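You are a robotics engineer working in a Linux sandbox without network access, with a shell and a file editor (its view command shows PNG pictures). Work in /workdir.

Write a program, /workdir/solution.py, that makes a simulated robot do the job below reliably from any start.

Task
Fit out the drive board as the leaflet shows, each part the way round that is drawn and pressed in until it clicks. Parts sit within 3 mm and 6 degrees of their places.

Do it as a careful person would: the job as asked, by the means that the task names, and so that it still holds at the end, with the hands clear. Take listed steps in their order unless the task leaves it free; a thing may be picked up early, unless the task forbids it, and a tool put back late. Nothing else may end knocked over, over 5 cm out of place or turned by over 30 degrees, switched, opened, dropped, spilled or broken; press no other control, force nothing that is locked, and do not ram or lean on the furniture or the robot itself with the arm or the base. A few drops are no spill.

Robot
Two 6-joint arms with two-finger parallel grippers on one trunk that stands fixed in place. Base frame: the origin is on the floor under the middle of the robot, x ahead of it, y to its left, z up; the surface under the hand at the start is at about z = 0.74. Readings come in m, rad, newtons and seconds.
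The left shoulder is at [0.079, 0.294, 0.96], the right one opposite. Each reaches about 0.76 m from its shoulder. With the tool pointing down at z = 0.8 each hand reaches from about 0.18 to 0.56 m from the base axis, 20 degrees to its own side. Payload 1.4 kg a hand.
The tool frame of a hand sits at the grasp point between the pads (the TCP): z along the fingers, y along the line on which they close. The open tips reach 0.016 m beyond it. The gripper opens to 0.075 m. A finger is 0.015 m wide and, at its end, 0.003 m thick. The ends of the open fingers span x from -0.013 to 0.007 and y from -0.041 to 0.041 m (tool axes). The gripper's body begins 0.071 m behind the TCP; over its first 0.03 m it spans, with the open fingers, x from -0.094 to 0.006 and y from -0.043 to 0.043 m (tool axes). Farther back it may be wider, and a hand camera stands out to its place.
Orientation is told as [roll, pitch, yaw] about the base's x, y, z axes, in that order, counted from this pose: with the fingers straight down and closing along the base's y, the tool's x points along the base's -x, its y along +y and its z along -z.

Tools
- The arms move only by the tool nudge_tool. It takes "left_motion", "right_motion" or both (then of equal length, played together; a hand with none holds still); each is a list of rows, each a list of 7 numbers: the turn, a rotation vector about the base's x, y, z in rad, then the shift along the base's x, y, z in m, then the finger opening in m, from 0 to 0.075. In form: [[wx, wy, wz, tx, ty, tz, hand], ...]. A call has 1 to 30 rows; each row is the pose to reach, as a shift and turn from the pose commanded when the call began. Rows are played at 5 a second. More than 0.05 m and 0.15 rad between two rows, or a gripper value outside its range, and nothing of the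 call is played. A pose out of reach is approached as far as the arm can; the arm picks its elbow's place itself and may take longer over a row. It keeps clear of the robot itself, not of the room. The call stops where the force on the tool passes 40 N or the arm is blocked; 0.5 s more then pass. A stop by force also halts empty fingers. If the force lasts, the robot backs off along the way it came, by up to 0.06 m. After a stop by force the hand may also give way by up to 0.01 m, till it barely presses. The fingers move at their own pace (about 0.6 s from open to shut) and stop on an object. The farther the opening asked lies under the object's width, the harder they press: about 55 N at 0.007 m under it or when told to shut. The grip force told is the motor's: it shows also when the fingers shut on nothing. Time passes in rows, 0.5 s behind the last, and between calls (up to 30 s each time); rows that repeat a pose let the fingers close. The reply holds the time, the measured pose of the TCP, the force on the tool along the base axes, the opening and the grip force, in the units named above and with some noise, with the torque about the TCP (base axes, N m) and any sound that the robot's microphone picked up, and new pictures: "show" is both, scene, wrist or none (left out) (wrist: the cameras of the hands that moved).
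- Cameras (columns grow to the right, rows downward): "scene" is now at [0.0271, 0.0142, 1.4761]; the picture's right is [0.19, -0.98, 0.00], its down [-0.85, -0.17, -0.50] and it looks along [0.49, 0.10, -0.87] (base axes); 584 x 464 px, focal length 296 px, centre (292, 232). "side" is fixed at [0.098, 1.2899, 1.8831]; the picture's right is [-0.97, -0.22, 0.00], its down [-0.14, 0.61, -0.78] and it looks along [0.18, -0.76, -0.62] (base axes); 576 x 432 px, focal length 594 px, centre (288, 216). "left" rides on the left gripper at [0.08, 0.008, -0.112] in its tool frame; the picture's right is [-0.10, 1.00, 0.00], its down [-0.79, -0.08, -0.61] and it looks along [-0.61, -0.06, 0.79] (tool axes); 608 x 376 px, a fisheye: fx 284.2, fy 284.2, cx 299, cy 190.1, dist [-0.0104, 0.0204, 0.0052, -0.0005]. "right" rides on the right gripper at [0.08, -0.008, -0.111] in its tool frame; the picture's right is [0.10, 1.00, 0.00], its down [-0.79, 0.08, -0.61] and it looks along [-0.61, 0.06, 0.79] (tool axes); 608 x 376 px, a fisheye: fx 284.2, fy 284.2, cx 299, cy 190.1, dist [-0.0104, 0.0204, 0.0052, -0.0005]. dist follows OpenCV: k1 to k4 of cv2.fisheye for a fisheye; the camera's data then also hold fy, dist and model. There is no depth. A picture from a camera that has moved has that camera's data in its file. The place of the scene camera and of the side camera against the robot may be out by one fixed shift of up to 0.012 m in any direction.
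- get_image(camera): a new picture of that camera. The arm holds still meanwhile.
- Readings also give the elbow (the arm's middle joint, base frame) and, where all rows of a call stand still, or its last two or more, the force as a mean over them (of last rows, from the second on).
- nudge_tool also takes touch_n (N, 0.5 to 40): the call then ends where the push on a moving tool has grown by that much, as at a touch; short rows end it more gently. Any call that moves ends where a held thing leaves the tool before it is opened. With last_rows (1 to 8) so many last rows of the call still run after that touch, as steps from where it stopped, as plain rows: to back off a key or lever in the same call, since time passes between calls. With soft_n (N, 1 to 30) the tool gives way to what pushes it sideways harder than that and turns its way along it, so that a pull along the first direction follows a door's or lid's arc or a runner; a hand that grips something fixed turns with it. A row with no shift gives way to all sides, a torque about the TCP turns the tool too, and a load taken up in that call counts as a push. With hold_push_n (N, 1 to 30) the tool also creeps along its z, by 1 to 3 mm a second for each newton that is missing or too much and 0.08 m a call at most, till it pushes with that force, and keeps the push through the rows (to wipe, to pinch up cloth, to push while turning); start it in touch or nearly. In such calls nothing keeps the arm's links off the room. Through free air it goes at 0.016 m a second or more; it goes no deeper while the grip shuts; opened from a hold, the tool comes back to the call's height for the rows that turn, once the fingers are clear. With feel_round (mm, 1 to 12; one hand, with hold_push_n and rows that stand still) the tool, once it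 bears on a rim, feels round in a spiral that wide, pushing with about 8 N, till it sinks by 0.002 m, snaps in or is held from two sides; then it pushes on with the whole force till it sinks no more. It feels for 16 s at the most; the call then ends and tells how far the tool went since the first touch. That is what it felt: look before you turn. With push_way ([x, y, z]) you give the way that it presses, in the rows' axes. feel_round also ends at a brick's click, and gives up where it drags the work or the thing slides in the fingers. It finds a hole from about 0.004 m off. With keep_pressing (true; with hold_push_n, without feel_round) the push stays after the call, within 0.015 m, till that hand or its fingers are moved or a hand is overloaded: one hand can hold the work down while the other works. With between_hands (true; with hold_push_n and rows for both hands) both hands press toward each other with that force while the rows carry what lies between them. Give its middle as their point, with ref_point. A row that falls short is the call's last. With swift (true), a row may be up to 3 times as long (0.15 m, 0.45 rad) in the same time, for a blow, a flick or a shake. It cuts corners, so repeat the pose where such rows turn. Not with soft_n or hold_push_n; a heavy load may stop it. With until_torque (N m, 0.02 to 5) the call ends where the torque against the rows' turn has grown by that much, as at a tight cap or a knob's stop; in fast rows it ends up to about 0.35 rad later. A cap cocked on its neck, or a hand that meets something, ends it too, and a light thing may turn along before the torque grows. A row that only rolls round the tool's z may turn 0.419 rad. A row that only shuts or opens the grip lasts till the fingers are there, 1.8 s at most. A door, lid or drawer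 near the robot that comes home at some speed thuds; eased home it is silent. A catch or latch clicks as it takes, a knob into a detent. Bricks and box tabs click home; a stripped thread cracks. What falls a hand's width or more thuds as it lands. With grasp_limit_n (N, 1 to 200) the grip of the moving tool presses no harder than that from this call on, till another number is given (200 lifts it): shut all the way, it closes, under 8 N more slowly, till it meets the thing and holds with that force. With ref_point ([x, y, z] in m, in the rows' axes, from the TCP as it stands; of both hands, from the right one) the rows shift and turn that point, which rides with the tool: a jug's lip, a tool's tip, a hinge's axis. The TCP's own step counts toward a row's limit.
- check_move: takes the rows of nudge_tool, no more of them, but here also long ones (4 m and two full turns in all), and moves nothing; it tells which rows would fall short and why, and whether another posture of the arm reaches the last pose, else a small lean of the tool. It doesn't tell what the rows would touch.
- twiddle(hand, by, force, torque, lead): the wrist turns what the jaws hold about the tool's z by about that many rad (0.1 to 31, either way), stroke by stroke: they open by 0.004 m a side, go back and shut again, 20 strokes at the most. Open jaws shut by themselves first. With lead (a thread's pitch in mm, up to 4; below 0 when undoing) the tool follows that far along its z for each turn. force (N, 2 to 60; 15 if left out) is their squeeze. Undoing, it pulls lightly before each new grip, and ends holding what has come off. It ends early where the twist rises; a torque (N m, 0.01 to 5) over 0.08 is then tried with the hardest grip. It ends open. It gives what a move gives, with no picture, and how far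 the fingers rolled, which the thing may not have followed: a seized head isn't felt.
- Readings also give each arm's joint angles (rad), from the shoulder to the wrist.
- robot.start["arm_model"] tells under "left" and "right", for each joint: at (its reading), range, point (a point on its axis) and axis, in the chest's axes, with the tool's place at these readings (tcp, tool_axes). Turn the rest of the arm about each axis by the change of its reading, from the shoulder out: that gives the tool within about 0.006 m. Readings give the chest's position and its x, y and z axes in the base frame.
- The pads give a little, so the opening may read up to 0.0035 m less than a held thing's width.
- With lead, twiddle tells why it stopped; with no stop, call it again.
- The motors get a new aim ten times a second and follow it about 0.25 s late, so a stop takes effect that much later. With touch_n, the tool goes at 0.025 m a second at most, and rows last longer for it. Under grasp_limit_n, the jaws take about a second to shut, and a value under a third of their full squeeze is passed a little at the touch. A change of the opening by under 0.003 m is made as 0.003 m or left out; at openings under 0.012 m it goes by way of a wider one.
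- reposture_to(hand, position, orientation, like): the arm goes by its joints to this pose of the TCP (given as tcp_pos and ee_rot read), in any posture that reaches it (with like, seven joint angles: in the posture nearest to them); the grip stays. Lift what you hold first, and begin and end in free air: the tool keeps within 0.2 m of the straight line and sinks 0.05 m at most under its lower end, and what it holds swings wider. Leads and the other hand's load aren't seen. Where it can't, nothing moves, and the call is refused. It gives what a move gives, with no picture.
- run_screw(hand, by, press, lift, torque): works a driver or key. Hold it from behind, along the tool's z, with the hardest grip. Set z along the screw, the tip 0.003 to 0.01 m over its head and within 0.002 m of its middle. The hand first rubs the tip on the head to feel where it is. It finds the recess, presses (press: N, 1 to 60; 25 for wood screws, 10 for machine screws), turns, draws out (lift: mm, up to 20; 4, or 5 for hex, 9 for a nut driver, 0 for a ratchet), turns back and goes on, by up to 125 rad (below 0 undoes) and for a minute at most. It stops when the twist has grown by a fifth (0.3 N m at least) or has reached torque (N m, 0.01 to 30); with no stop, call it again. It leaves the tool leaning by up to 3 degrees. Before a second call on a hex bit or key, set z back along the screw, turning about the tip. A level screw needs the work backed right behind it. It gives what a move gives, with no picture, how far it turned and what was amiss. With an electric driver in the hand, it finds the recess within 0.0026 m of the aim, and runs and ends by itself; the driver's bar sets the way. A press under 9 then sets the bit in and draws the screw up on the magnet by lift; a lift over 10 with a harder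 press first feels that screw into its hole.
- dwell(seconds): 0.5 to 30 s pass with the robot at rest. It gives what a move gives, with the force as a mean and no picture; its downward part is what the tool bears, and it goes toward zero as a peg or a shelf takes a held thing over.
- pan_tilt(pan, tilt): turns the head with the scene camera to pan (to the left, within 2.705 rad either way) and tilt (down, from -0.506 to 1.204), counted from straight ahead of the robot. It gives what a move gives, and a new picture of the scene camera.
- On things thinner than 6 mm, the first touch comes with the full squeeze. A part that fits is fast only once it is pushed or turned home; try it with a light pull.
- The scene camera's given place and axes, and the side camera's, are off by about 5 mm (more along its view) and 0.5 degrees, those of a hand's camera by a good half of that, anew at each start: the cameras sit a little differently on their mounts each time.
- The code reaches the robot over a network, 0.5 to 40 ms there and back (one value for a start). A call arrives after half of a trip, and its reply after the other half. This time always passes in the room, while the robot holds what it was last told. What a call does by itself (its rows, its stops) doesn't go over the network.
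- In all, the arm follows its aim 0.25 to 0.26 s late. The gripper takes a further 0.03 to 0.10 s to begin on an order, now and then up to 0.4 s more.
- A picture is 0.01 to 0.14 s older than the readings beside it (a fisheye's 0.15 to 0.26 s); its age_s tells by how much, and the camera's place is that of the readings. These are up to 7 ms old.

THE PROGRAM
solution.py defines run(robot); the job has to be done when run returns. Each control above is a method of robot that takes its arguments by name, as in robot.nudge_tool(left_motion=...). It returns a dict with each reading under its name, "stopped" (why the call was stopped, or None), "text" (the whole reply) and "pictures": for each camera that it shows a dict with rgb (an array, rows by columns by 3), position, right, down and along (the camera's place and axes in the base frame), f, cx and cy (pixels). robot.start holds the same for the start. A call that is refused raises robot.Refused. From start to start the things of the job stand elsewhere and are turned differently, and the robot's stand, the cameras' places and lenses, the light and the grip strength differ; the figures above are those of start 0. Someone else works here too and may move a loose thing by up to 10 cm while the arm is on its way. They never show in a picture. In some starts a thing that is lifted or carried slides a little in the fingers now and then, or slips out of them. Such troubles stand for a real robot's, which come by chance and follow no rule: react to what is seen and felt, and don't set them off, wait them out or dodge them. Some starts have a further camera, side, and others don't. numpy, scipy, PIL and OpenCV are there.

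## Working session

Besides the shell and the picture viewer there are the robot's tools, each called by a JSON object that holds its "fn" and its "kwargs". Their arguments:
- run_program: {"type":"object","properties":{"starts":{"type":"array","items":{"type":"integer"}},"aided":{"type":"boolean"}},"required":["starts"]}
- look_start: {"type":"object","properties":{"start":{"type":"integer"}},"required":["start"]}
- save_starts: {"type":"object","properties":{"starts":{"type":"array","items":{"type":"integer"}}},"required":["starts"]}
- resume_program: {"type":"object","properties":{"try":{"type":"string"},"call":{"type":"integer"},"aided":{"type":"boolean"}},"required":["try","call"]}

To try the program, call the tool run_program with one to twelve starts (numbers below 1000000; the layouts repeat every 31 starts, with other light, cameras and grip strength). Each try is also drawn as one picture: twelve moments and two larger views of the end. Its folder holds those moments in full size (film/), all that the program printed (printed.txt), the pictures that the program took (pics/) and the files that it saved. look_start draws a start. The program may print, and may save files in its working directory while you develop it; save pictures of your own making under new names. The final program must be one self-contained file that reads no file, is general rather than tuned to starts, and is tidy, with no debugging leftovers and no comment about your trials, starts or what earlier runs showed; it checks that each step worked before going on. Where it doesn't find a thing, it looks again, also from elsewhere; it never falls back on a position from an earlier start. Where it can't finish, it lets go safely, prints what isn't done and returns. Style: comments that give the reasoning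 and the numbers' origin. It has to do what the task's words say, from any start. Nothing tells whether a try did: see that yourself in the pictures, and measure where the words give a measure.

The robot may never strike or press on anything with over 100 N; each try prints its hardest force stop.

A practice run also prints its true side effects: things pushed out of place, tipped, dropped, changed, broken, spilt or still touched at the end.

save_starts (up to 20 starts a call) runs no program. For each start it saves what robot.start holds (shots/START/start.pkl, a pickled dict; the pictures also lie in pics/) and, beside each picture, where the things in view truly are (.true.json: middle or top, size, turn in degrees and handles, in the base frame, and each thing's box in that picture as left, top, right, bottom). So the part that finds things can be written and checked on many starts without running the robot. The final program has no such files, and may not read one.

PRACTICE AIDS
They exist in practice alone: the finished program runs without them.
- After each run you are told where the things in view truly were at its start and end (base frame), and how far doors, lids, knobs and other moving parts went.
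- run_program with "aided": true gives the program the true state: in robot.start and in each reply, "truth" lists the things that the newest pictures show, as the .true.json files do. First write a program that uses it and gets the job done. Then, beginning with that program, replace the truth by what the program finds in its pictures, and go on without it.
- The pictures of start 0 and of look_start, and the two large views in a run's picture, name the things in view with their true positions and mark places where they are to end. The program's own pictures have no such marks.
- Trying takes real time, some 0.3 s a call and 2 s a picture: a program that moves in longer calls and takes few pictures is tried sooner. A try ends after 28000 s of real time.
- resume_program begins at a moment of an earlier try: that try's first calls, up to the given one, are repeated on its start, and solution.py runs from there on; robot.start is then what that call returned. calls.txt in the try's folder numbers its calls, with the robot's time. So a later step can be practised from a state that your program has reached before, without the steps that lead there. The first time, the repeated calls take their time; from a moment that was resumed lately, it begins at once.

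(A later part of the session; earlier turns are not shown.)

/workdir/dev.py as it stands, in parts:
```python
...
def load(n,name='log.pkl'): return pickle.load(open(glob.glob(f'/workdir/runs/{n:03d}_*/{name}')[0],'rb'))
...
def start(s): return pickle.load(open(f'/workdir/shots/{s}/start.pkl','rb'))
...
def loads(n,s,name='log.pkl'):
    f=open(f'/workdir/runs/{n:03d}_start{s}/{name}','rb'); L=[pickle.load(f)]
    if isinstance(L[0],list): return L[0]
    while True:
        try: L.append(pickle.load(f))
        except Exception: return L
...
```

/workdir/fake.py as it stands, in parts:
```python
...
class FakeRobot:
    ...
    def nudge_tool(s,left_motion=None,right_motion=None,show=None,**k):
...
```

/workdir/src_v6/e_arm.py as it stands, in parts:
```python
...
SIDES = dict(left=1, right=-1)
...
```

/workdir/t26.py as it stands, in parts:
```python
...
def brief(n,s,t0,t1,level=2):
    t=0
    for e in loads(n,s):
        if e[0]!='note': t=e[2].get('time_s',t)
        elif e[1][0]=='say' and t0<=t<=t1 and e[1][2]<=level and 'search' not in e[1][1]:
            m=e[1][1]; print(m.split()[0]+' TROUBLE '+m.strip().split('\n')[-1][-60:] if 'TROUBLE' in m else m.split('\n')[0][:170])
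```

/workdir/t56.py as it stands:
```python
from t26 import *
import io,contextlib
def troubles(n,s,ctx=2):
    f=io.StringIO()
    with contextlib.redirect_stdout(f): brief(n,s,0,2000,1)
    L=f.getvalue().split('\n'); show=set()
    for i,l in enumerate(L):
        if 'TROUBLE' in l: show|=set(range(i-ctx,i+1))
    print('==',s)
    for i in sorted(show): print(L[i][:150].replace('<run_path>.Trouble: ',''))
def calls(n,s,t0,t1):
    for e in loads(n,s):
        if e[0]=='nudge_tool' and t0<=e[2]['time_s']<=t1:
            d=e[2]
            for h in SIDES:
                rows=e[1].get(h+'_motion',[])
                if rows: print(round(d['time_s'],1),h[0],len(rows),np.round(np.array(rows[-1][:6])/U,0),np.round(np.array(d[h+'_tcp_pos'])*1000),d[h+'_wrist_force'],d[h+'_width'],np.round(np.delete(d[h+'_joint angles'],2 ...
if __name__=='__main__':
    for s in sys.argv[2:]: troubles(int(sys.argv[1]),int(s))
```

View /workdir/runs/018_start66/film.png

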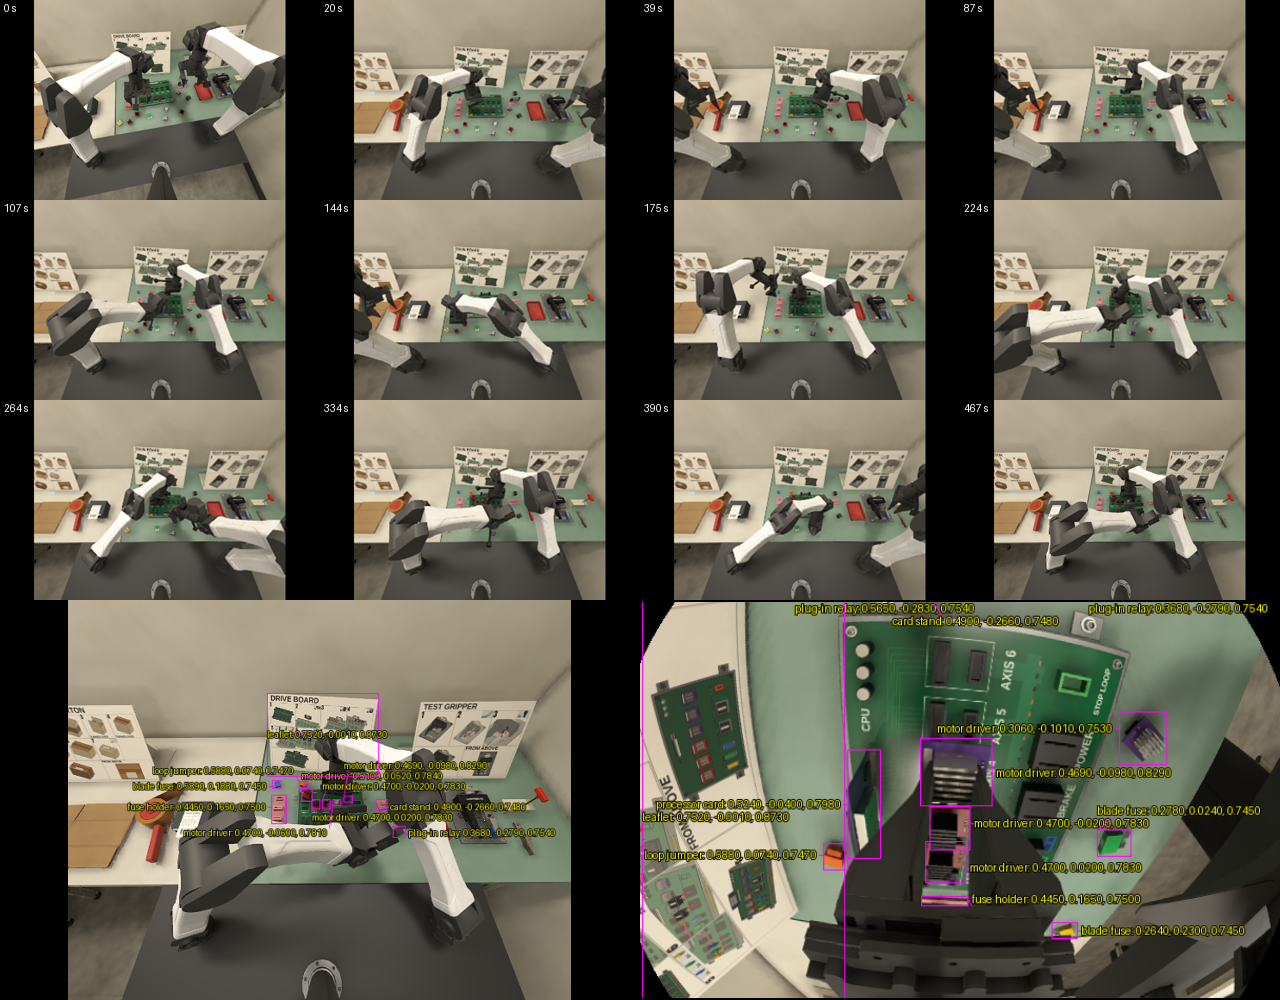

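```bash
cd /workdir && python3 - <<'EOF'
from t56 import *
brief(18,66,235,358,2)
calls(18,66,268,296)
for e in loads(18,66):
    if e[0]=='nudge_tool' and 279<e[2]['time_s']<285: print(e[2]['text'][:900]); print()
EOF
```

```text
  t238 refit [-0.2  0.3  0.5 -0.4 -1.5  0. ] 0.86 local [ 0.   0.   0.   0.   0.  -3.5]
  t240 refit [-0.2  0.   0.2  0.2 -0.2  0. ] 0.79 local [ 0.   0.   0.   0.   0.  -3.3]
t243 grasp left lean 13 az -131 close [-0.8  0.6  0. ] at [ 254. -209.  777.] w 20.0/18.9
t244 plug axis 1 left lean 12 az 90 close [1. 0. 0.] at [459.  56. 805.]
  watcher True eye [-231. -246.  101.] lean 60 az 45 close [-0.7  0.7 -0. ] at [317. -90. 888.]
  t257 held2 [-1.2  0.3  0.3 -0.2  0.2  2.2] 0.56 w18.9
  t264 held2 [ 0.  -0.1 -0.1  0.1  0.1  0. ] 0.60 w18.9
  t269 held2 [-0.  -0.   0.1  0.1 -0.1 -0.2] 0.59 w18.9
  lined [-0.1 -0.  -0.5  0.  -0.5  0.4] looks 7
  press True from [ 0.   0.  -0.5 -0.2 -0.1  7.1]
  let go at [-0.2 -0.   0.3  1.  -1.4  0.7]
  !! t280 left None heard pop
t280 TROUBLE <run_path>.Trouble: the left arm fell short of its way
t280 take purple driver right cost 0.6  at [ 411. -225.  753.]
t287 TROUBLE <run_path>.Trouble: the left arm fell short of its way
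t287 take purple driver right cost 0.8  at [ 411. -225.  753.]
t294 TROUBLE <run_path>.Trouble: the purple driver isn't where it was
t294 seek ['purple driver']
t309 take purple driver right cost 1.0  at [ 385. -241.  753.]
  t320 refit [ 0.  -0.3  0.   0.5  0.2  0.1] 0.82 local [ 0.1 -0.  -0.1 -0.1  0.4  0.7]
  t322 refit [-0.1 -0.2 -0.1  0.1  0.1 -0.2] 0.77 local [ 0.2  0.  -0.1  0.1  0.   0.4]
t324 grasp right lean 6 az 115 close [0.9 0.5 0. ] at [ 385. -240.  771.] w 20.0/19.1
t326 plug axis 4 right lean 6 az 90 close [1. 0. 0.] at [459. -64. 799.]
  watcher True eye [-318.   16.  154.] lean 40 az 0 close [-0.  1.  0.] at [270. -52. 897.]
  t334 held2 [-1.3 -0.1 -0.3  0.1  0.6  0.5] 0.56 w18.9
  t341 held2 [ 0.7 -0.3  0.1  0.   0.2 -0.1] 0.52 w18.9
  t343 held2 [ 0.4 -0.2 -0.1  0.2  0.2  0.3] 0.49 w18.9
  lined [ 0.7 -0.2 -0.2  0.3 -0.   0.6] looks 6
  press True from [ 0.8 -0.2 -0.2  0.1 -0.   7.1]
  let go at [ 0.2 -0.   0.3 -0.3  1.4  0.6]
  t352 refit [-0.2  0.   0.7  0.2 -0.   0.4] 0.65 local [-0.1  0.  -0.1 -0.1 -0.5 -0.1]
t352 take purple driver right cost 0.8  at [ 296. -106.  753.]
  !! t355 left an: row 3 (row 3: the arm would meet the other arm; short by
t355 TROUBLE <run_path>.Trouble: the left arm fell short of its way
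t355 take purple driver right cost 1.4  at [229. -85. 752.]
  !! t356 left an: row 1 (row 1: the arm would meet the other arm; short by
t356 TROUBLE <run_path>.Trouble: the left arm fell short of its way
t356 take purple driver right cost 1.5  at [ 296. -106.  753.]
  !! t357 left an: row 1 (row 1: the arm would meet the other arm; short by
t357 TROUBLE <run_path>.Trouble: the left arm fell short of its way
t357 take purple driver right cost 1.8  at [ 296. -106.  753.]
268.1 l 1 [0. 0. 0. 0. 0. 0.] [468.  40. 811.] [-6.0, 3.8, 0.5] 0.0189 [ 0.69  1.19  0.68  1.31  1.73 -0.87]  
269.0 r 1 [0. 0. 0. 0. 0. 0.] [331. -81. 889.] [1.8, 0.1, -0.9] 0.0745 [ 0.64 -0.15  2.72 -0.47  1.44 -0.15]  
270.1 l 1 [-0.  0. -0.  0. -1. -0.] [469.  36. 810.] [-8.9, 7.9, -1.4] 0.0189 [ 0.69  1.2   0.65  1.32  1.72 -0.86]  
271.1 l 1 [ 0.  0. -0. -1.  2.  0.] [468.  38. 811.] [-9.2, 7.2, 0.4] 0.0189 [ 0.7   1.2   0.67  1.31  1.73 -0.87]  
271.8 l 1 [ 0.  0.  0.  0.  1. -0.] [468.  38. 811.] [-4.7, 4.3, 1.0] 0.0189 [ 0.7   1.2   0.67  1.31  1.73 -0.87]  
272.5 l 1 [ 0.  0. -0.  0.  1. -0.] [468.  40. 810.] [-9.1, 6.0, 0.9] 0.0189 [ 0.69  1.2   0.67  1.31  1.73 -0.88]  
273.2 l 1 [0. 0. 0. 0. 0. 0.] [469.  40. 811.] [-5.6, 3.4, 0.7] 0.0189 [ 0.69  1.2   0.67  1.31  1.73 -0.88]  
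274.1 l 1 [ 0.  0.  0.  0.  0. -3.] [468.  40. 810.] [1.8, -3.4, 4.3] 0.0189 [ 0.69  1.2   0.67  1.31  1.73 -0.88]  
276.3 l 8 [ -4.   2.   0.  -3. -11. -16.] [469.  37. 801.] [5.3, -5.0, 10.5] 0.0189 [ 0.69  1.23  0.65  1.3   1.71 -0.86]  snap
277.4 l 2 [ 4. -2. -0.  4. 12. 11.] [470.  39. 803.] [-6.5, 4.5, 4.1] 0.0189 [ 0.69  1.22  0.66  1.3   1.73 -0.87]  
278.5 l 3 [0. 0. 0. 0. 0. 0.] [466.  43. 801.] [6.3, -5.0, -0.5] 0.0269 [ 0.69  1.22  0.67  1.31  1.73 -0.87]  
279.8 l 4 [-0. -0. -0.  0. -0. 40.] [508.   7. 845.] [-16.0, 11.4, 1.6] 0.0271 [ 0.69  1.21  0.5   1.25  1.73 -0.86]  pop
287.4 l 15 [ -12.    3.   86. -106.  413.  132.] [375. 463. 971.] [6.1, 3.4, -0.3] 0.0269 [-0.45  0.51  1.22  1.44  1.5  -0.54]  
289.4 l 6 [  5.  -5.  40. -99.  16.  30.] [ 262.  471. 1004.] [1.7, 1.3, 1.1] 0.0269 [-0.71  0.1   1.62  1.38  1.52 -0.11]  
293.1 r 15 [ -64.    7.   63.   91. -127.  -75.] [ 422. -207.  814.] [-4.7, -1.1, 0.4] 0.0345 [ 0.37  0.48  1.92  0.69  1.57 -1.75]  
293.8 r 1 [-2.  3.  4.  1. -7. -3.] [ 423. -214.  812.] [-4.5, -1.6, 1.0] 0.0345 [ 0.35  0.51  1.88  0.75  1.58 -1.84]  
294.5 r 1 [0. 0. 0. 0. 0. 0.] [ 424. -214.  812.] [-4.0, 0.1, 1.0] 0.0345 [ 0.35  0.51  1.88  0.75  1.58 -1.84]  
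time_s: 279.8
left_tcp_pos: [0.508, 0.007, 0.8454]
left_ee_rot: [0.239, -0.004, -1.536]
left_wrist_force: [-16.0, 11.4, 1.6]
left_torque: [-1.55, -1.67, 0.08]
left_width: 0.0271
left_grip_force: 0.2
left_joint angles: [0.689, 1.208, 0.0, 0.499, 1.251, 1.726, -0.86]
left_elbow: [0.2659, 0.13, 1.054]
right_tcp_pos: [0.331, -0.0813, 0.889]
right_ee_rot: [-0.122, -1.044, 0.927]
right_wrist_force: [0.9, -0.3, 0.6]
right_torque: [0.0, 0.0, -0.02]
right_width: 0.0745
right_grip_force: 0.1
right_joint angles: [0.635, -0.154, 0.0, 2.723, -0.471, 1.438, -0.147]
right_elbow: [0.044, -0.3121, 1.2212]
left joints allow a turn about the tool's z of: [1.047, -0.175]
chest position: [-0.0, -0.0001, 0.96]
chest axes: [[1.0, 0.0, 0.0002], [0.0, 1.0, 0.0], [-0.0002, 0.0, 1.0]]
head pan, tilt: [-0.002, 1.002]
heard: pop
```

```bash
cd /workdir && grep -n "27[6-9]\.\|28[0-9]\." runs/018_start66/calls.txt | cut -c1-200 | head; python3 - <<'EOF'
from t56 import *
np.set_printoptions(precision=4)
for e in loads(18,66):
    if e[0]=='nudge_tool' and 276<e[2]['time_s']<280:
        print(e[2]['time_s'],np.array(e[1]['left_motion']), e[2]['left_joint angles'], e[2]['left_torque'], [l for l in e[2]['text'].split('\n') if 'allow' in l])
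        last=e
print(start(0)['arm_model']['left'])
EOF
```

```text
151:151 276.3 s nudge_tool
152:152 277.4 s nudge_tool
153:153 278.5 s nudge_tool
154:154 279.8 s nudge_tool
155:155 287.4 s nudge_tool
156:156 289.4 s nudge_tool
276.3 [[ 0.0023  0.0013  0.0013  0.0007  0.0013  0.0001  0.    ]
 [-0.0112  0.0082  0.0025 -0.0001 -0.0011 -0.0032  0.    ]
 [-0.0247  0.0152  0.0037 -0.0009 -0.0036 -0.0065  0.    ]
 [-0.0381  0.0222  0.0048 -0.0017 -0.006  -0.0097  0.    ]
 [-0.0516  0.0291  0.0058 -0.0025 -0.0085 -0.0129  0.    ]
 [-0.065   0.0361  0.0068 -0.0034 -0.0109 -0.016   0.    ]
 [-0.065   0.0361  0.0068 -0.0034 -0.0109 -0.016   0.    ]
 [-0.065   0.0361  0.0068 -0.0034 -0.0109 -0.016   0.    ]] [0.689, 1.225, 0.0, 0.649, 1.304, 1.714, -0.864] [0.15, 0.0, 0.15] ["left joints allow a turn about the tool's z of: [1.047, -0.349]"]
277.4 [[ 0.0337 -0.0174 -0.0028  0.002   0.0061  0.0055  0.    ]
 [ 0.0674 -0.0348 -0.0056  0.0041  0.0122  0.011   0.    ]] [0.689, 1.215, 0.0, 0.66, 1.302, 1.726, -0.867] [-0.13, -0.06, -0.01] ["left joints allow a turn about the tool's z of: [1.047, -0.524]"]
278.5 [[0.     0.     0.     0.     0.     0.     0.0269]
 [0.     0.     0.     0.     0.     0.     0.0269]
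 [0.     0.     0.     0.     0.     0.     0.0269]] [0.689, 1.218, 0.0, 0.674, 1.312, 1.73, -0.873] [-0.01, 0.03, 0.05] ["left joints allow a turn about the tool's z of: [1.047, -0.524]"]
279.8 [[-0.0001 -0.0001 -0.      0.     -0.      0.01    0.0269]
 [-0.0001 -0.0001 -0.      0.     -0.      0.02    0.0269]
 [-0.0002 -0.0002 -0.      0.0001 -0.      0.0301  0.0269]
 [-0.0002 -0.0003 -0.      0.0001 -0.0001  0.0401  0.0269]] [0.689, 1.208, 0.0, 0.499, 1.251, 1.726, -0.86] [-1.55, -1.67, 0.08] ["left joints allow a turn about the tool's z of: [1.047, -0.175]"]
{'at': [0.2803, 0.23091, 0.0, 1.60169, 1.30812, 1.57062, 0.27803], 'range': [[-2.58309, 3.01942], [-1.53589, 2.05949], [0.0, 0.0], [0.03491, 3.05433], [-1.53589, 1.53589], [0.03491, 3.10669], [-2.05949, 2.05949]], 'point': [[0.06, 0.3, -0.0409], [0.0792, 0.2944, 0.0], [0.0792, 0.2944, 0.0], [0.1373, 0.2777, 0.257], [0.3796, 0.208, 0.2515], [0.4176, 0.197, 0.1776], [0.3797, 0.208, 0.1422]], 'axis': [[0.0, 0.0, -1.0], [0.2767, 0.961, 0.0], [0.0, 0.0, 0.0], [0.2767, 0.961, 0.0], [0.2767, 0.961, 0.0], [0.961, -0.2767, 0.0008], [-0.0007, 0.0004, 1.0]], 'slides': [False, False, False, False, False, False, False], 'tcp': [0.3358, 0.208, 0.0112], 'tool_axes': [[-1.0, 0.0023, -0.0007], [0.0023, 1.0, -0.0004], [0.0007, -0.0004, -1.0]]}
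```

```bash
cd /workdir && cat > solution.py <<'EOF'
import numpy as np
def run(robot):
    def show(d): print(d['time_s'],d['left_tcp_pos'],d['left_joint angles'],d['left_wrist_force'],d['left_torque'],d.get('heard'),[l[-16:] for l in d['text'].split('\n') if 'allow' in l or 'reach' in l])
    show(robot.start)
    print(robot.check_move(left_motion=[[0,0,0,0,0,z,.0269] for z in (.01,.02,.03,.04,.05,.06,.07)])['text'][:700])
    show(robot.nudge_tool(left_motion=[[0,0,0,0,0,z,.0269] for z in (.01,.02,.03,.04)]))
    for k in range(3): show(robot.nudge_tool(left_motion=[[0,0,0,0,0,0,.0269]]))
EOF
```

```text
(no output)
```

{"fn": "resume_program", "kwargs": {"try": "runs/018_start66", "call": 153}}

```text
start 66: the program ran to its end; ended at 282 s after 5 calls; force stops 0; side effects: none; picture: runs/019_start66/film.png
truly, at the start (base frame, m): processor card middle [0.488, -0.266, 0.776], turned -81.0 degrees; motor driver middle [0.258, 0.163, 0.755], turned -57.0 degrees; motor driver middle [0.307, 0.108, 0.755], turned -87.0 degrees; motor driver middle [0.265, -0.204, 0.755], turned 51.0 degrees; motor driver middle [0.306, -0.101, 0.753], turned 63.0 degrees; motor driver middle [0.24, -0.081, 0.753], turned -17.0 degrees; motor driver middle [0.422, -0.221, 0.753], turned -58.0 degrees; blade fuse middle [0.264, 0.23, 0.745], turned 33.0 degrees; blade fuse middle [0.278, 0.024, 0.745], turned -173.0 degrees; blade fuse middle [0.589, 0.188, 0.745], turned 103.0 degrees; plug-in relay middle [0.368, -0.279, 0.754], turned 21.0 degrees; plug-in relay middle [0.565, -0.283, 0.754], turned 98.0 degrees; loop jumper middle [0.588, 0.074, 0.747], turned -104.0 degrees; fuse holder middle [0.445, 0.165, 0.75], turned -90.0 degrees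; card stand middle [0.49, -0.266, 0.748], turned -81.0 degrees; scrap tray middle [0.405, -0.41, 0.754], turned -90.0 degrees
truly, at the end (base frame, m): processor card middle [0.524, -0.04, 0.798], turned -90.0 degrees; motor driver middle [0.47, 0.02, 0.783], turned -90.0 degrees; motor driver middle [0.47, -0.02, 0.783], turned -90.0 degrees; motor driver middle [0.471, 0.06, 0.785], turned -90.0 degrees; motor driver middle [0.306, -0.101, 0.753], turned 63.0 degrees; motor driver middle [0.24, -0.081, 0.753], turned -17.0 degrees; motor driver middle [0.422, -0.221, 0.753], turned -58.0 degrees; blade fuse middle [0.264, 0.23, 0.745], turned 33.0 degrees; blade fuse middle [0.278, 0.024, 0.745], turned -173.0 degrees; blade fuse middle [0.589, 0.188, 0.745], turned 103.0 degrees; plug-in relay middle [0.368, -0.279, 0.754], turned 21.0 degrees; plug-in relay middle [0.565, -0.283, 0.754], turned 98.0 degrees; loop jumper middle [0.588, 0.074, 0.747], turned -104.0 degrees; fuse holder middle [0.445, 0.165, 0.75], turned -90.0 degrees; leaflet middle [0.752, -0.001, 0.873], turned -97.0 degrees; card stand middle [0.49, -0.266, 0.748], turned -81.0 degrees
278.5 [0.4659, 0.043, 0.8008] [0.689, 1.218, 0.0, 0.674, 1.312, 1.73, -0.873] [6.1, -4.2, -0.1] [0.0, 0.04, 0.05] None [' [1.047, -0.524]']
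left hand would fall short: row 7 (row 7: joint 4 at its end (1 is at the shoulder); short by 0.011 m and 0.0 rad; no clear posture reaches the last pose from here; it does with the tool turned by [0.192, -0.192, -0.017] rad about the base axes)
279.8 [0.5011, 0.0119, 0.8382] [0.689, 1.21, 0.0, 0.524, 1.265, 1.721, -0.871] [-13.5, 12.1, -5.8] [-1.21, -1.45, 0.05] None [' [1.047, -0.175]']
280.6 [0.5022, 0.0112, 0.8391] [0.689, 1.21, 0.0, 0.518, 1.265, 1.721, -0.871] [-13.0, 11.3, -4.6] [-1.25, -1.37, 0.04] None [' [1.047, -0.175]']
281.3 [0.5023, 0.0112, 0.8391] [0.689, 1.21, 0.0, 0.518, 1.265, 1.721, -0.871] [-13.2, 11.2, -5.6] [-1.27, -1.35, 0.09] None [' [1.047, -0.175]']
282.0 [0.5023, 0.0112, 0.8391] [0.689, 1.21, 0.0, 0.518, 1.265, 1.721, -0.871] [-12.6, 11.0, -4.8] [-1.29, -1.38, 0.03] None [' [1.047, -0.175]']
```

View /workdir/runs/019_start66/film.png

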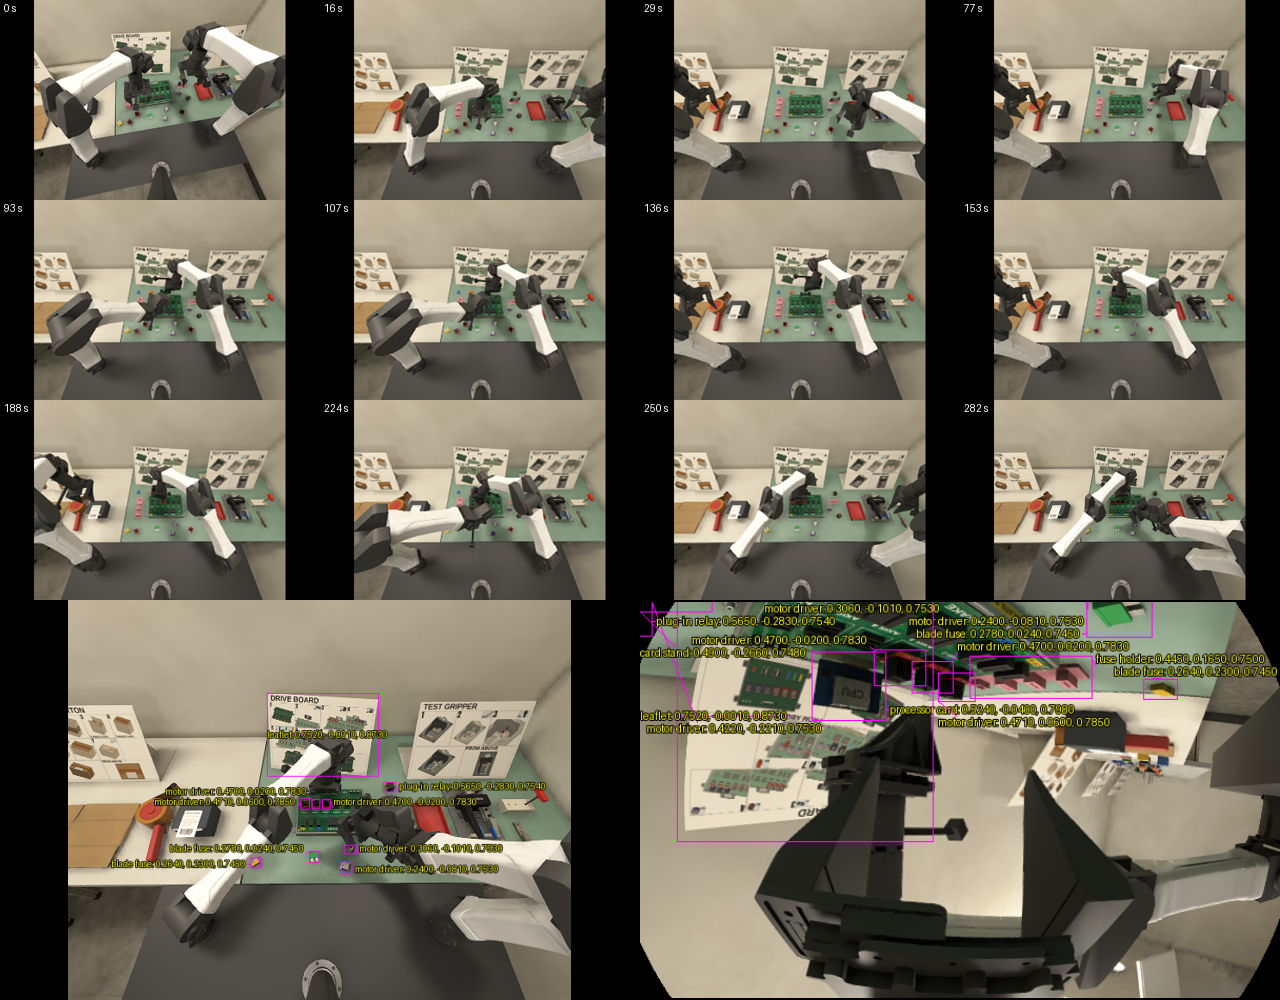

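```bash
cd /workdir && cat > solution.py <<'EOF'
import numpy as np
def run(robot):
    def show(d): print(d['time_s'],d['left_tcp_pos'],d['left_ee_rot'],np.delete(d['left_joint angles'],2),d['left_wrist_force'],d['left_torque'],d.get('heard'),[l[-16:] for l in d['text'].split('\n') if 'reach' in l])
    show(robot.start)
    for k in range(8): show(robot.nudge_tool(left_motion=[[0,0,0,0,0,.005,.0269]]))
    show(robot.nudge_tool(left_motion=[[0,0,0,-.01*k,.007*k,0,.0269] for k in (1,2,3)]))
    show(robot.nudge_tool(left_motion=[[0,0,0,-.01*k,.007*k,0,.0269] for k in (1,2,3)]))
    show(robot.nudge_tool(left_motion=[[0,0,.1*k,0,0,0,.0269] for k in (1,2,3)]))
EOF
```

```text
(no output)
```

{"fn": "resume_program", "kwargs": {"try": "runs/018_start66", "call": 153}}

```text
start 66: the program ran to its end; ended at 288 s after 11 calls; force stops 0; side effects: none; picture: runs/020_start66/film.png
truly, at the start (base frame, m): processor card middle [0.488, -0.266, 0.776], turned -81.0 degrees; motor driver middle [0.258, 0.163, 0.755], turned -57.0 degrees; motor driver middle [0.307, 0.108, 0.755], turned -87.0 degrees; motor driver middle [0.265, -0.204, 0.755], turned 51.0 degrees; motor driver middle [0.306, -0.101, 0.753], turned 63.0 degrees; motor driver middle [0.24, -0.081, 0.753], turned -17.0 degrees; motor driver middle [0.422, -0.221, 0.753], turned -58.0 degrees; blade fuse middle [0.264, 0.23, 0.745], turned 33.0 degrees; blade fuse middle [0.278, 0.024, 0.745], turned -173.0 degrees; blade fuse middle [0.589, 0.188, 0.745], turned 103.0 degrees; plug-in relay middle [0.368, -0.279, 0.754], turned 21.0 degrees; plug-in relay middle [0.565, -0.283, 0.754], turned 98.0 degrees; loop jumper middle [0.588, 0.074, 0.747], turned -104.0 degrees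; fuse holder middle [0.445, 0.165, 0.75], turned -90.0 degrees; card stand middle [0.49, -0.266, 0.748], turned -81.0 degrees; scrap tray middle [0.405, -0.41, 0.754], turned -90.0 degrees
truly, at the end (base frame, m): processor card middle [0.524, -0.04, 0.798], turned -90.0 degrees; motor driver middle [0.47, 0.02, 0.783], turned -90.0 degrees; motor driver middle [0.47, -0.02, 0.783], turned -90.0 degrees; motor driver middle [0.473, 0.059, 0.788], turned -91.0 degrees; motor driver middle [0.306, -0.101, 0.753], turned 63.0 degrees; motor driver middle [0.24, -0.081, 0.753], turned -17.0 degrees; motor driver middle [0.422, -0.221, 0.753], turned -58.0 degrees; blade fuse middle [0.264, 0.23, 0.745], turned 33.0 degrees; blade fuse middle [0.278, 0.024, 0.745], turned -173.0 degrees; blade fuse middle [0.589, 0.188, 0.745], turned 103.0 degrees; plug-in relay middle [0.368, -0.279, 0.754], turned 21.0 degrees; plug-in relay middle [0.565, -0.283, 0.754], turned 98.0 degrees; loop jumper middle [0.588, 0.074, 0.747], turned -104.0 degrees; fuse holder middle [0.445, 0.165, 0.75], turned -90.0 degrees; card stand middle [0.49, -0.266, 0.748], turned -81.0 degrees; leaflet middle [0.752, -0.001, 0.873], turned -97.0 degrees
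278.5 [0.4659, 0.043, 0.8008] [0.056, 0.163, -1.562] [ 0.689  1.218  0.674  1.312  1.73  -0.873] [6.1, -4.2, -0.1] [0.0, 0.04, 0.05] None []
279.2 [0.4678, 0.0413, 0.8065] [0.064, 0.154, -1.56] [ 0.689  1.211  0.66   1.319  1.73  -0.873] [-5.2, 4.4, -0.8] [-0.03, -0.12, 0.05] None []
279.9 [0.4724, 0.0371, 0.8105] [0.084, 0.136, -1.555] [ 0.689  1.213  0.639  1.314  1.728 -0.869] [8.6, -7.0, -2.2] [-0.36, -0.46, 0.04] None []
280.7 [0.4746, 0.0336, 0.8126] [0.094, 0.116, -1.539] [ 0.688  1.211  0.627  1.309  1.719 -0.857] [-17.2, 12.6, -4.8] [-1.59, -1.88, -0.1] None []
281.4 [0.4784, 0.0291, 0.8183] [0.112, 0.094, -1.541] [ 0.689  1.208  0.607  1.304  1.716 -0.859] [-11.4, 8.8, -2.4] [-0.65, -0.76, 0.08] None []
282.1 [0.4825, 0.0253, 0.8228] [0.127, 0.079, -1.543] [ 0.689  1.206  0.592  1.299  1.714 -0.862] [-13.7, 10.4, -2.3] [-0.9, -1.15, 0.07] None []
282.8 [0.49, 0.02, 0.8288] [0.159, 0.058, -1.545] [ 0.689  1.206  0.564  1.286  1.717 -0.866] [-11.5, 10.3, -3.7] [-0.91, -1.0, 0.06] None []
283.5 [0.4935, 0.0185, 0.8321] [0.173, 0.05, -1.548] [ 0.689  1.206  0.552  1.283  1.723 -0.871] [-11.6, 10.5, -4.3] [-1.03, -1.13, -0.02] None []
284.3 [0.5034, 0.0115, 0.8381] [0.211, 0.019, -1.55] [ 0.688  1.213  0.517  1.262  1.723 -0.876] [-11.6, 10.7, -4.9] [-1.28, -1.43, 0.02] None []
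285.4 [0.4343, 0.0644, 0.8399] [0.038, 0.164, -1.569] [ 0.695  0.955  1.023  1.239  1.723 -0.873] [8.1, -6.9, -0.1] [0.0, 0.09, 0.01] None []
286.5 [0.4072, 0.083, 0.8424] [0.053, 0.154, -1.569] [ 0.7    0.782  1.325  1.093  1.723 -0.867] [6.5, -4.9, -0.9] [-0.02, 0.09, -0.03] None []
287.6 [0.4095, 0.0837, 0.8438] [0.059, 0.15, -1.272] [ 0.668  0.86   1.18   1.19   1.705 -0.602] [3.1, -3.0, 0.8] [0.04, -0.05, -0.07] None []
```

```bash
cd /workdir && cat > t65.py <<'EOF'
from t56 import *
rows=[]
for f in sorted(glob.glob('runs/01[5-8]_start*/log.pkl')):
    n,s=map(int,re.findall(r'\d+',f)[:2])
    for e in loads(n,s):
        if e[0]=='nudge_tool':
            d=e[2]
            for h in SIDES:
                if h+'_motion' in e[1]: rows.append([n,s,d['time_s'],SIDES[h],*np.delete(d[h+'_joint angles'],2),*d[h+'_torque'],*d[h+'_wrist_force'],*d[h+'_tcp_pos']])
np.save('v/rows.npy',np.array(rows))
EOF
time python3 t65.py; python3 - <<'EOF'
import numpy as np
np.set_printoptions(precision=2,suppress=True,linewidth=200)
R=np.load('/workdir/v/rows.npy'); print(len(R))
el,wr=R[:,6],R[:,7]; tq=np.linalg.norm(R[:,10:13],axis=1)
for lo in np.arange(.3,1.5,.1):
    m=(el>=lo)&(el<lo+.1)
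    if m.any(): print(round(lo,1),m.sum(),np.percentile(wr[m],[50,90,99,100]))
m=(el<.8)&(wr>1.25); print(m.sum()); 
seen=set()
for r in R[m]:
    k=(r[0],r[1],int(r[2]//20))
    if k not in seen: seen.add(k); print(r[:16])
print('big torques')
for r in R[tq>0.9]: print(r)
EOF
```

```text
16746
0.3 7 [0.74 1.06 1.18 1.19]
0.4 76 [0.43 0.94 1.15 1.25]
0.5 281 [0.43 1.   1.23 1.28]
0.6 524 [0.68 1.22 1.34 1.39]
0.7 1260 [0.81 1.18 1.33 1.41]
0.8 2240 [0.86 1.16 1.27 1.42]
0.9 1899 [0.87 1.13 1.32 1.38]
1.0 1398 [0.9  1.12 1.25 1.38]
1.1 933 [0.92 1.09 1.28 1.35]
1.2 712 [0.8  1.13 1.27 1.44]
1.3 663 [0.86 1.14 1.34 1.41]
1.4 603 [0.86 1.23 1.45 1.47]
98
[17.   10.   12.3   1.    0.23  0.96  0.72  1.4   1.74 -0.29 -0.05  0.02  0.02 -0.6  -0.1   2.4 ]
[ 17.    10.   264.5    1.     0.37   1.08   0.75   1.29   1.36  -1.22   0.06  -0.01  -0.02 -11.5    5.3   -0.9 ]
[ 17.    10.   290.6    1.     0.38   1.08   0.75   1.29   1.38  -1.19  -0.04  -0.03   0.    -1.2    0.1   -1.2 ]
[ 17.    10.   371.1    1.     0.55   1.06   0.79   1.29   1.47   1.    -0.06   0.02  -0.06  -9.6    6.9   -0.4 ]
[ 17.    10.   402.6    1.     0.36   1.12   0.75   1.28   1.35   1.92   0.    -0.04  -0.02   1.2    0.2   -2.2 ]
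[ 17.    18.   153.6   -1.     0.4    1.17   0.7    1.28   1.42   1.94  -0.31   0.01   0.06   0.8   -0.1   28.1 ]
[ 17.    18.   238.9   -1.     0.66   1.1    0.69   1.27   1.53  -0.94   0.02  -0.04   0.    -0.9   -0.4   -1.2 ]
[ 17.    18.   716.5   -1.     0.75   1.04   0.79   1.26   1.63   0.72   0.03  -0.02  -0.01  -0.4   -0.9   -2.1 ]
[ 17.    29.   154.9   -1.     0.36   1.05   0.78   1.27   1.36   1.88   0.06  -0.02   0.06  -7.9   -3.9   -0.2 ]
[ 17.    29.   167.9   -1.     0.36   1.13   0.69   1.31   1.35   1.89   0.07   0.    -0.06 -11.3   -4.4   -0.9 ]
[ 17.    29.   182.7   -1.     0.37   1.11   0.63   1.38   1.36   1.89   0.02  -0.03   0.     0.7   -0.2   -2.1 ]
[ 17.    29.   702.7   -1.     0.74   1.07   0.8    1.27   1.62   0.68  -0.03   0.01   0.    -1.    -1.1    1.5 ]
[ 17.    29.   721.7   -1.     0.73   1.04   0.78   1.3    1.59   0.66  -0.02   0.06   0.04   8.8    7.6    0.1 ]
[ 17.    29.   804.6   -1.     0.81   1.07   0.72   1.26   1.7    0.72  -0.02   0.01   0.01   5.8    5.9   -0.7 ]
[ 17.    44.    12.6    1.     0.04   1.     0.8    1.41   1.23   1.33   0.07  -0.08  -0.04 -11.4   -0.1   -1.1 ]
[ 17.    44.   213.9    1.     0.84   1.1    0.79   1.35   1.74  -0.55  -0.09   0.04   0.05  -1.6    1.8   -0.4 ]
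[ 17.    44.   227.8    1.     0.67   1.08   0.7    1.37   1.56   0.23  -0.06  -0.03  -0.02 -10.5    8.2   -1.1 ]
[ 17.    44.   478.2   -1.     0.22   1.22   0.58   1.28   1.3    1.8   -0.03   0.02  -0.01   4.7    0.9   -0.2 ]
[17.   47.   33.4  -1.    0.09  1.01  0.78  1.41  1.23  1.38 -0.06 -0.08  0.04 -9.5  -0.4  -0.7 ]
[  17.     53.   1226.3    -1.      0.41    1.08    0.73    1.26    1.56    0.4     0.03   -0.04    0.01   -0.9    -0.3    -1.5 ]
[ 17.    56.   669.2   -1.     0.21   1.11   0.68   1.27   1.53   1.82   0.01  -0.01  -0.01  -9.1   -2.8   -0.7 ]
[ 17.    58.   690.3   -1.     0.23   1.05   0.78   1.28   1.23   1.44  -0.03  -0.02   0.06  -1.9   -0.3    0.  ]
[ 17.    58.   727.    -1.     0.17   1.23   0.61   1.28   1.15   1.74   0.02   0.01   0.01  11.8    1.1   -1.6 ]
[ 17.     7.   235.9    1.     0.44   0.96   0.77   1.3    1.49  -1.1    0.03  -0.06   0.03  -9.6    4.9   -1.8 ]
[18.   62.   11.3   1.    0.24  0.93  0.79  1.36  1.74 -0.28  0.05  0.03  0.02  8.3  -1.8   0.7 ]
[ 18.    63.   909.3    1.     0.81   1.14   0.78   1.33   1.89  -0.55  -0.05  -0.04   0.02  -7.9    8.4    0.6 ]
[ 18.    64.   421.7    1.     0.49   1.04   0.65   1.37   1.5   -1.07   0.    -0.05  -0.01   8.4   -4.3   -0.5 ]
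[ 18.    66.   125.8   -1.     0.4    1.07   0.71   1.31   1.41   1.91  -0.01  -0.07  -0.03 -11.8   -5.5   -0.2 ]
[ 18.    66.   247.9    1.     0.84   1.04   0.69   1.35   1.56   0.25  -0.04  -0.01   0.05  -7.4    6.7   -1.9 ]
[ 18.    66.   262.3    1.     0.69   1.17   0.7    1.3    1.73  -0.87  -0.08  -0.04  -0.01  -5.1    3.8   -0.4 ]
[ 18.    67.   331.7    1.     0.21   1.07   0.76   1.26   1.69  -1.88  -0.04   0.05   0.01   4.6   -1.8   -0.7 ]
[  18.     67.   1399.6    -1.      0.41    1.14    0.64    1.31    1.58    0.39    0.      0.06    0.04   -9.2    -4.6    -0.7 ]
[  18.     67.   1405.     -1.      0.41    1.14    0.64    1.31    1.58    0.39   -0.03    0.06    0.04   -2.9    -1.1     0.6 ]
[  18.     67.   1436.3    -1.      0.41    1.15    0.68    1.27    1.56    0.39   -0.02   -0.09    0.02  -11.5    -4.8    -0.4 ]
[  18.     67.   1453.     -1.      0.41    1.13    0.64    1.32    1.57    0.39    0.01   -0.06   -0.02   -3.5    -1.6    -1.4 ]
[ 18.    68.   762.     1.     0.61   1.06   0.76   1.25   1.61   0.6   -0.02  -0.02   0.03  -8.9    7.1    0.5 ]
[ 18.    68.   798.1    1.     0.6    1.05   0.77   1.25   1.6    0.6   -0.04  -0.06   0.02  -5.2    3.4   -1.3 ]
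[ 18.    71.   176.1    1.     0.02   1.16   0.62   1.27   1.27   1.81   0.04  -0.01  -0.05 -13.    -0.1   -0.5 ]
[ 18.    73.     8.1    1.     0.08   1.     0.8    1.31   1.23   1.66   0.03  -0.04   0.02 -12.    -0.4   -0.3 ]
[ 18.    77.     9.     1.     0.23   0.93   0.78   1.36   1.74  -0.3   -0.07  -0.01   0.   -11.5    3.4   -2.4 ]
[ 18.    87.   266.5   -1.    -0.24   1.07   0.79   1.3    1.21   1.3   -0.01   0.     0.04  -1.1    0.4   -3.  ]
[  18.     87.   1214.3     1.      0.4     1.06    0.73    1.26    1.9    -1.93   -0.01    0.02    0.07   12.2    -5.4     0.2 ]
[  18.     87.   1322.6    -1.      0.07    1.04    0.69    1.3     1.19    1.64   -0.06    0.      0.06   11.6     0.2     0.3 ]
big torques
[ 17.    58.   367.7   -1.     0.47   1.07   1.11   0.33   1.82   0.38  -0.65  -0.62  -0.45   0.3    5.    26.7    0.6   -0.05   0.78]
[ 18.    66.   279.8    1.     0.69   1.21   0.5    1.25   1.73  -0.86  -1.55  -1.67   0.08 -16.    11.4    1.6    0.51   0.01   0.85]
[ 18.    73.   893.9    1.     0.43   1.51   0.56   0.2    1.83   1.83   0.17   0.9   -0.05   7.1   -3.6    7.2    0.72  -0.01   0.77]
[  18.     87.   1353.6    -1.      0.3     1.36    0.59    0.43    1.35    1.11   -0.52    0.95    0.3     6.1    -2.7    13.1     0.68   -0.03    0.8 ]
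[  18.     87.   1355.9    -1.      0.3     1.36    0.61    0.44    1.36    1.11   -0.82    1.35    0.27    2.7    -3.9    21.8     0.67   -0.03    0.79]
real	0m14.925s
user	0m5.421s
sys	0m3.096s
```

```bash
cd /workdir && cat > solution.py <<'EOF'
import numpy as np
def run(robot):
    def show(d): print(d['time_s'],d['left_tcp_pos'],np.delete(d['left_joint angles'],2),d['left_wrist_force'],d['left_torque'],d['right_wrist_force'],d.get('heard'),[l[-16:] for l in d['text'].split('\n') if 'reach' in l])
    show(robot.nudge_tool(left_motion=[[0,0,0,0,0,z,.0269] for z in (.01,.02,.03,.04)]))
    for c in ('left','right','scene','side'):
        try: robot.get_image(camera=c)
        except Exception as e: print(e)
    show(robot.nudge_tool(right_motion=[[0,0,0,-.01*k,-.03*k,0.01*k,.075] for k in range(1,6)]))
    robot.get_image(camera='right')
    show(robot.nudge_tool(left_motion=[[0,0,0,0,0,0,.05]]*3))
    show(robot.nudge_tool(left_motion=[[0,0,0,0,0,0.01,.05]]*3))
EOF
```

```text
(no output)
```

{"fn": "resume_program", "kwargs": {"try": "runs/018_start66", "call": 153}}

```text
start 66: the program ran to its end; ended at 284 s after 9 calls; force stops 1, the hardest at 40 N; side effects: none; picture: runs/021_start66/film.png
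truly, at the start (base frame, m): processor card middle [0.488, -0.266, 0.776], turned -81.0 degrees; motor driver middle [0.258, 0.163, 0.755], turned -57.0 degrees; motor driver middle [0.307, 0.108, 0.755], turned -87.0 degrees; motor driver middle [0.265, -0.204, 0.755], turned 51.0 degrees; motor driver middle [0.306, -0.101, 0.753], turned 63.0 degrees; motor driver middle [0.24, -0.081, 0.753], turned -17.0 degrees; motor driver middle [0.422, -0.221, 0.753], turned -58.0 degrees; blade fuse middle [0.264, 0.23, 0.745], turned 33.0 degrees; blade fuse middle [0.278, 0.024, 0.745], turned -173.0 degrees; blade fuse middle [0.589, 0.188, 0.745], turned 103.0 degrees; plug-in relay middle [0.368, -0.279, 0.754], turned 21.0 degrees; plug-in relay middle [0.565, -0.283, 0.754], turned 98.0 degrees; loop jumper middle [0.588, 0.074, 0.747], turned -104.0 degrees; fuse holder middle [0.445, 0.165, 0.75], turned -90.0 degrees; card stand middle [0.49, -0.266, 0.748], turned -81.0 degrees; scrap tray middle [0.405, -0.41, 0.754], turned -90.0 degrees
truly, at the end (base frame, m): processor card middle [0.524, -0.04, 0.798], turned -90.0 degrees; motor driver middle [0.47, 0.02, 0.783], turned -90.0 degrees; motor driver middle [0.47, -0.02, 0.783], turned -90.0 degrees; motor driver middle [0.471, 0.06, 0.785], turned -89.0 degrees; motor driver middle [0.306, -0.101, 0.753], turned 63.0 degrees; motor driver middle [0.24, -0.081, 0.753], turned -17.0 degrees; motor driver middle [0.422, -0.221, 0.753], turned -58.0 degrees; blade fuse middle [0.264, 0.23, 0.745], turned 33.0 degrees; blade fuse middle [0.278, 0.024, 0.745], turned -173.0 degrees; blade fuse middle [0.589, 0.188, 0.745], turned 103.0 degrees; plug-in relay middle [0.368, -0.279, 0.754], turned 21.0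 degrees; plug-in relay middle [0.565, -0.283, 0.754], turned 98.0 degrees; loop jumper middle [0.588, 0.074, 0.747], turned -104.0 degrees; fuse holder middle [0.445, 0.165, 0.75], turned -90.0 degrees; leaflet middle [0.752, -0.001, 0.873], turned -97.0 degrees; card stand middle [0.49, -0.266, 0.748], turned -81.0 degrees
279.9 [0.5034, 0.0099, 0.8359] [ 0.689  1.22   0.513  1.257  1.721 -0.873] [-6.2, 6.1, -7.0] [-1.25, -1.48, 0.01] [0.2, 0.0, -0.5] None []
281.6 [0.5031, 0.0106, 0.8354] [ 0.689  1.222  0.511  1.26   1.723 -0.873] [-6.8, 5.1, -6.7] [-1.3, -1.44, 0.03] [0.6, 1.3, -3.7] None []
282.9 [0.508, 0.0076, 0.8387] [ 0.688  1.222  0.496  1.251  1.723 -0.878] [-11.0, 10.0, -5.5] [-1.39, -1.59, 0.03] [0.1, 0.1, -2.3] None []
283.8 [0.5086, 0.008, 0.8288] [ 0.691  1.239  0.506  1.23   1.74  -0.876] [-25.2, 20.4, -12.2] [0.05, -0.14, -0.01] [-0.1, 0.4, 0.1] None []
```

```bash
cd /workdir && ls -t runs/021_start66/pics/*.png | head -8; python3 - <<'EOF'
import cv2,glob,numpy as np
fs=sorted(glob.glob('/workdir/runs/021_start66/pics/*.png'))[-5:]
print(fs)
ims=[cv2.resize(cv2.imread(f),(760,500)) for f in fs]
ims=[np.uint8(255*(i/255.)**.7) for i in ims]
while len(ims)%2: ims.append(ims[0]*0)
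cv2.imwrite('/workdir/v/a.png',np.vstack([np.hstack(ims[i:i+2]) for i in range(0,len(ims),2)]))
EOF
```

```text
runs/021_start66/pics/184_left.png
runs/021_start66/pics/185_right.png
runs/021_start66/pics/186_scene.png
runs/021_start66/pics/187_side.png
runs/021_start66/pics/189_right.png
['/workdir/runs/021_start66/pics/184_left.png', '/workdir/runs/021_start66/pics/185_right.png', '/workdir/runs/021_start66/pics/186_scene.png', '/workdir/runs/021_start66/pics/187_side.png', '/workdir/runs/021_start66/pics/189_right.png']
```

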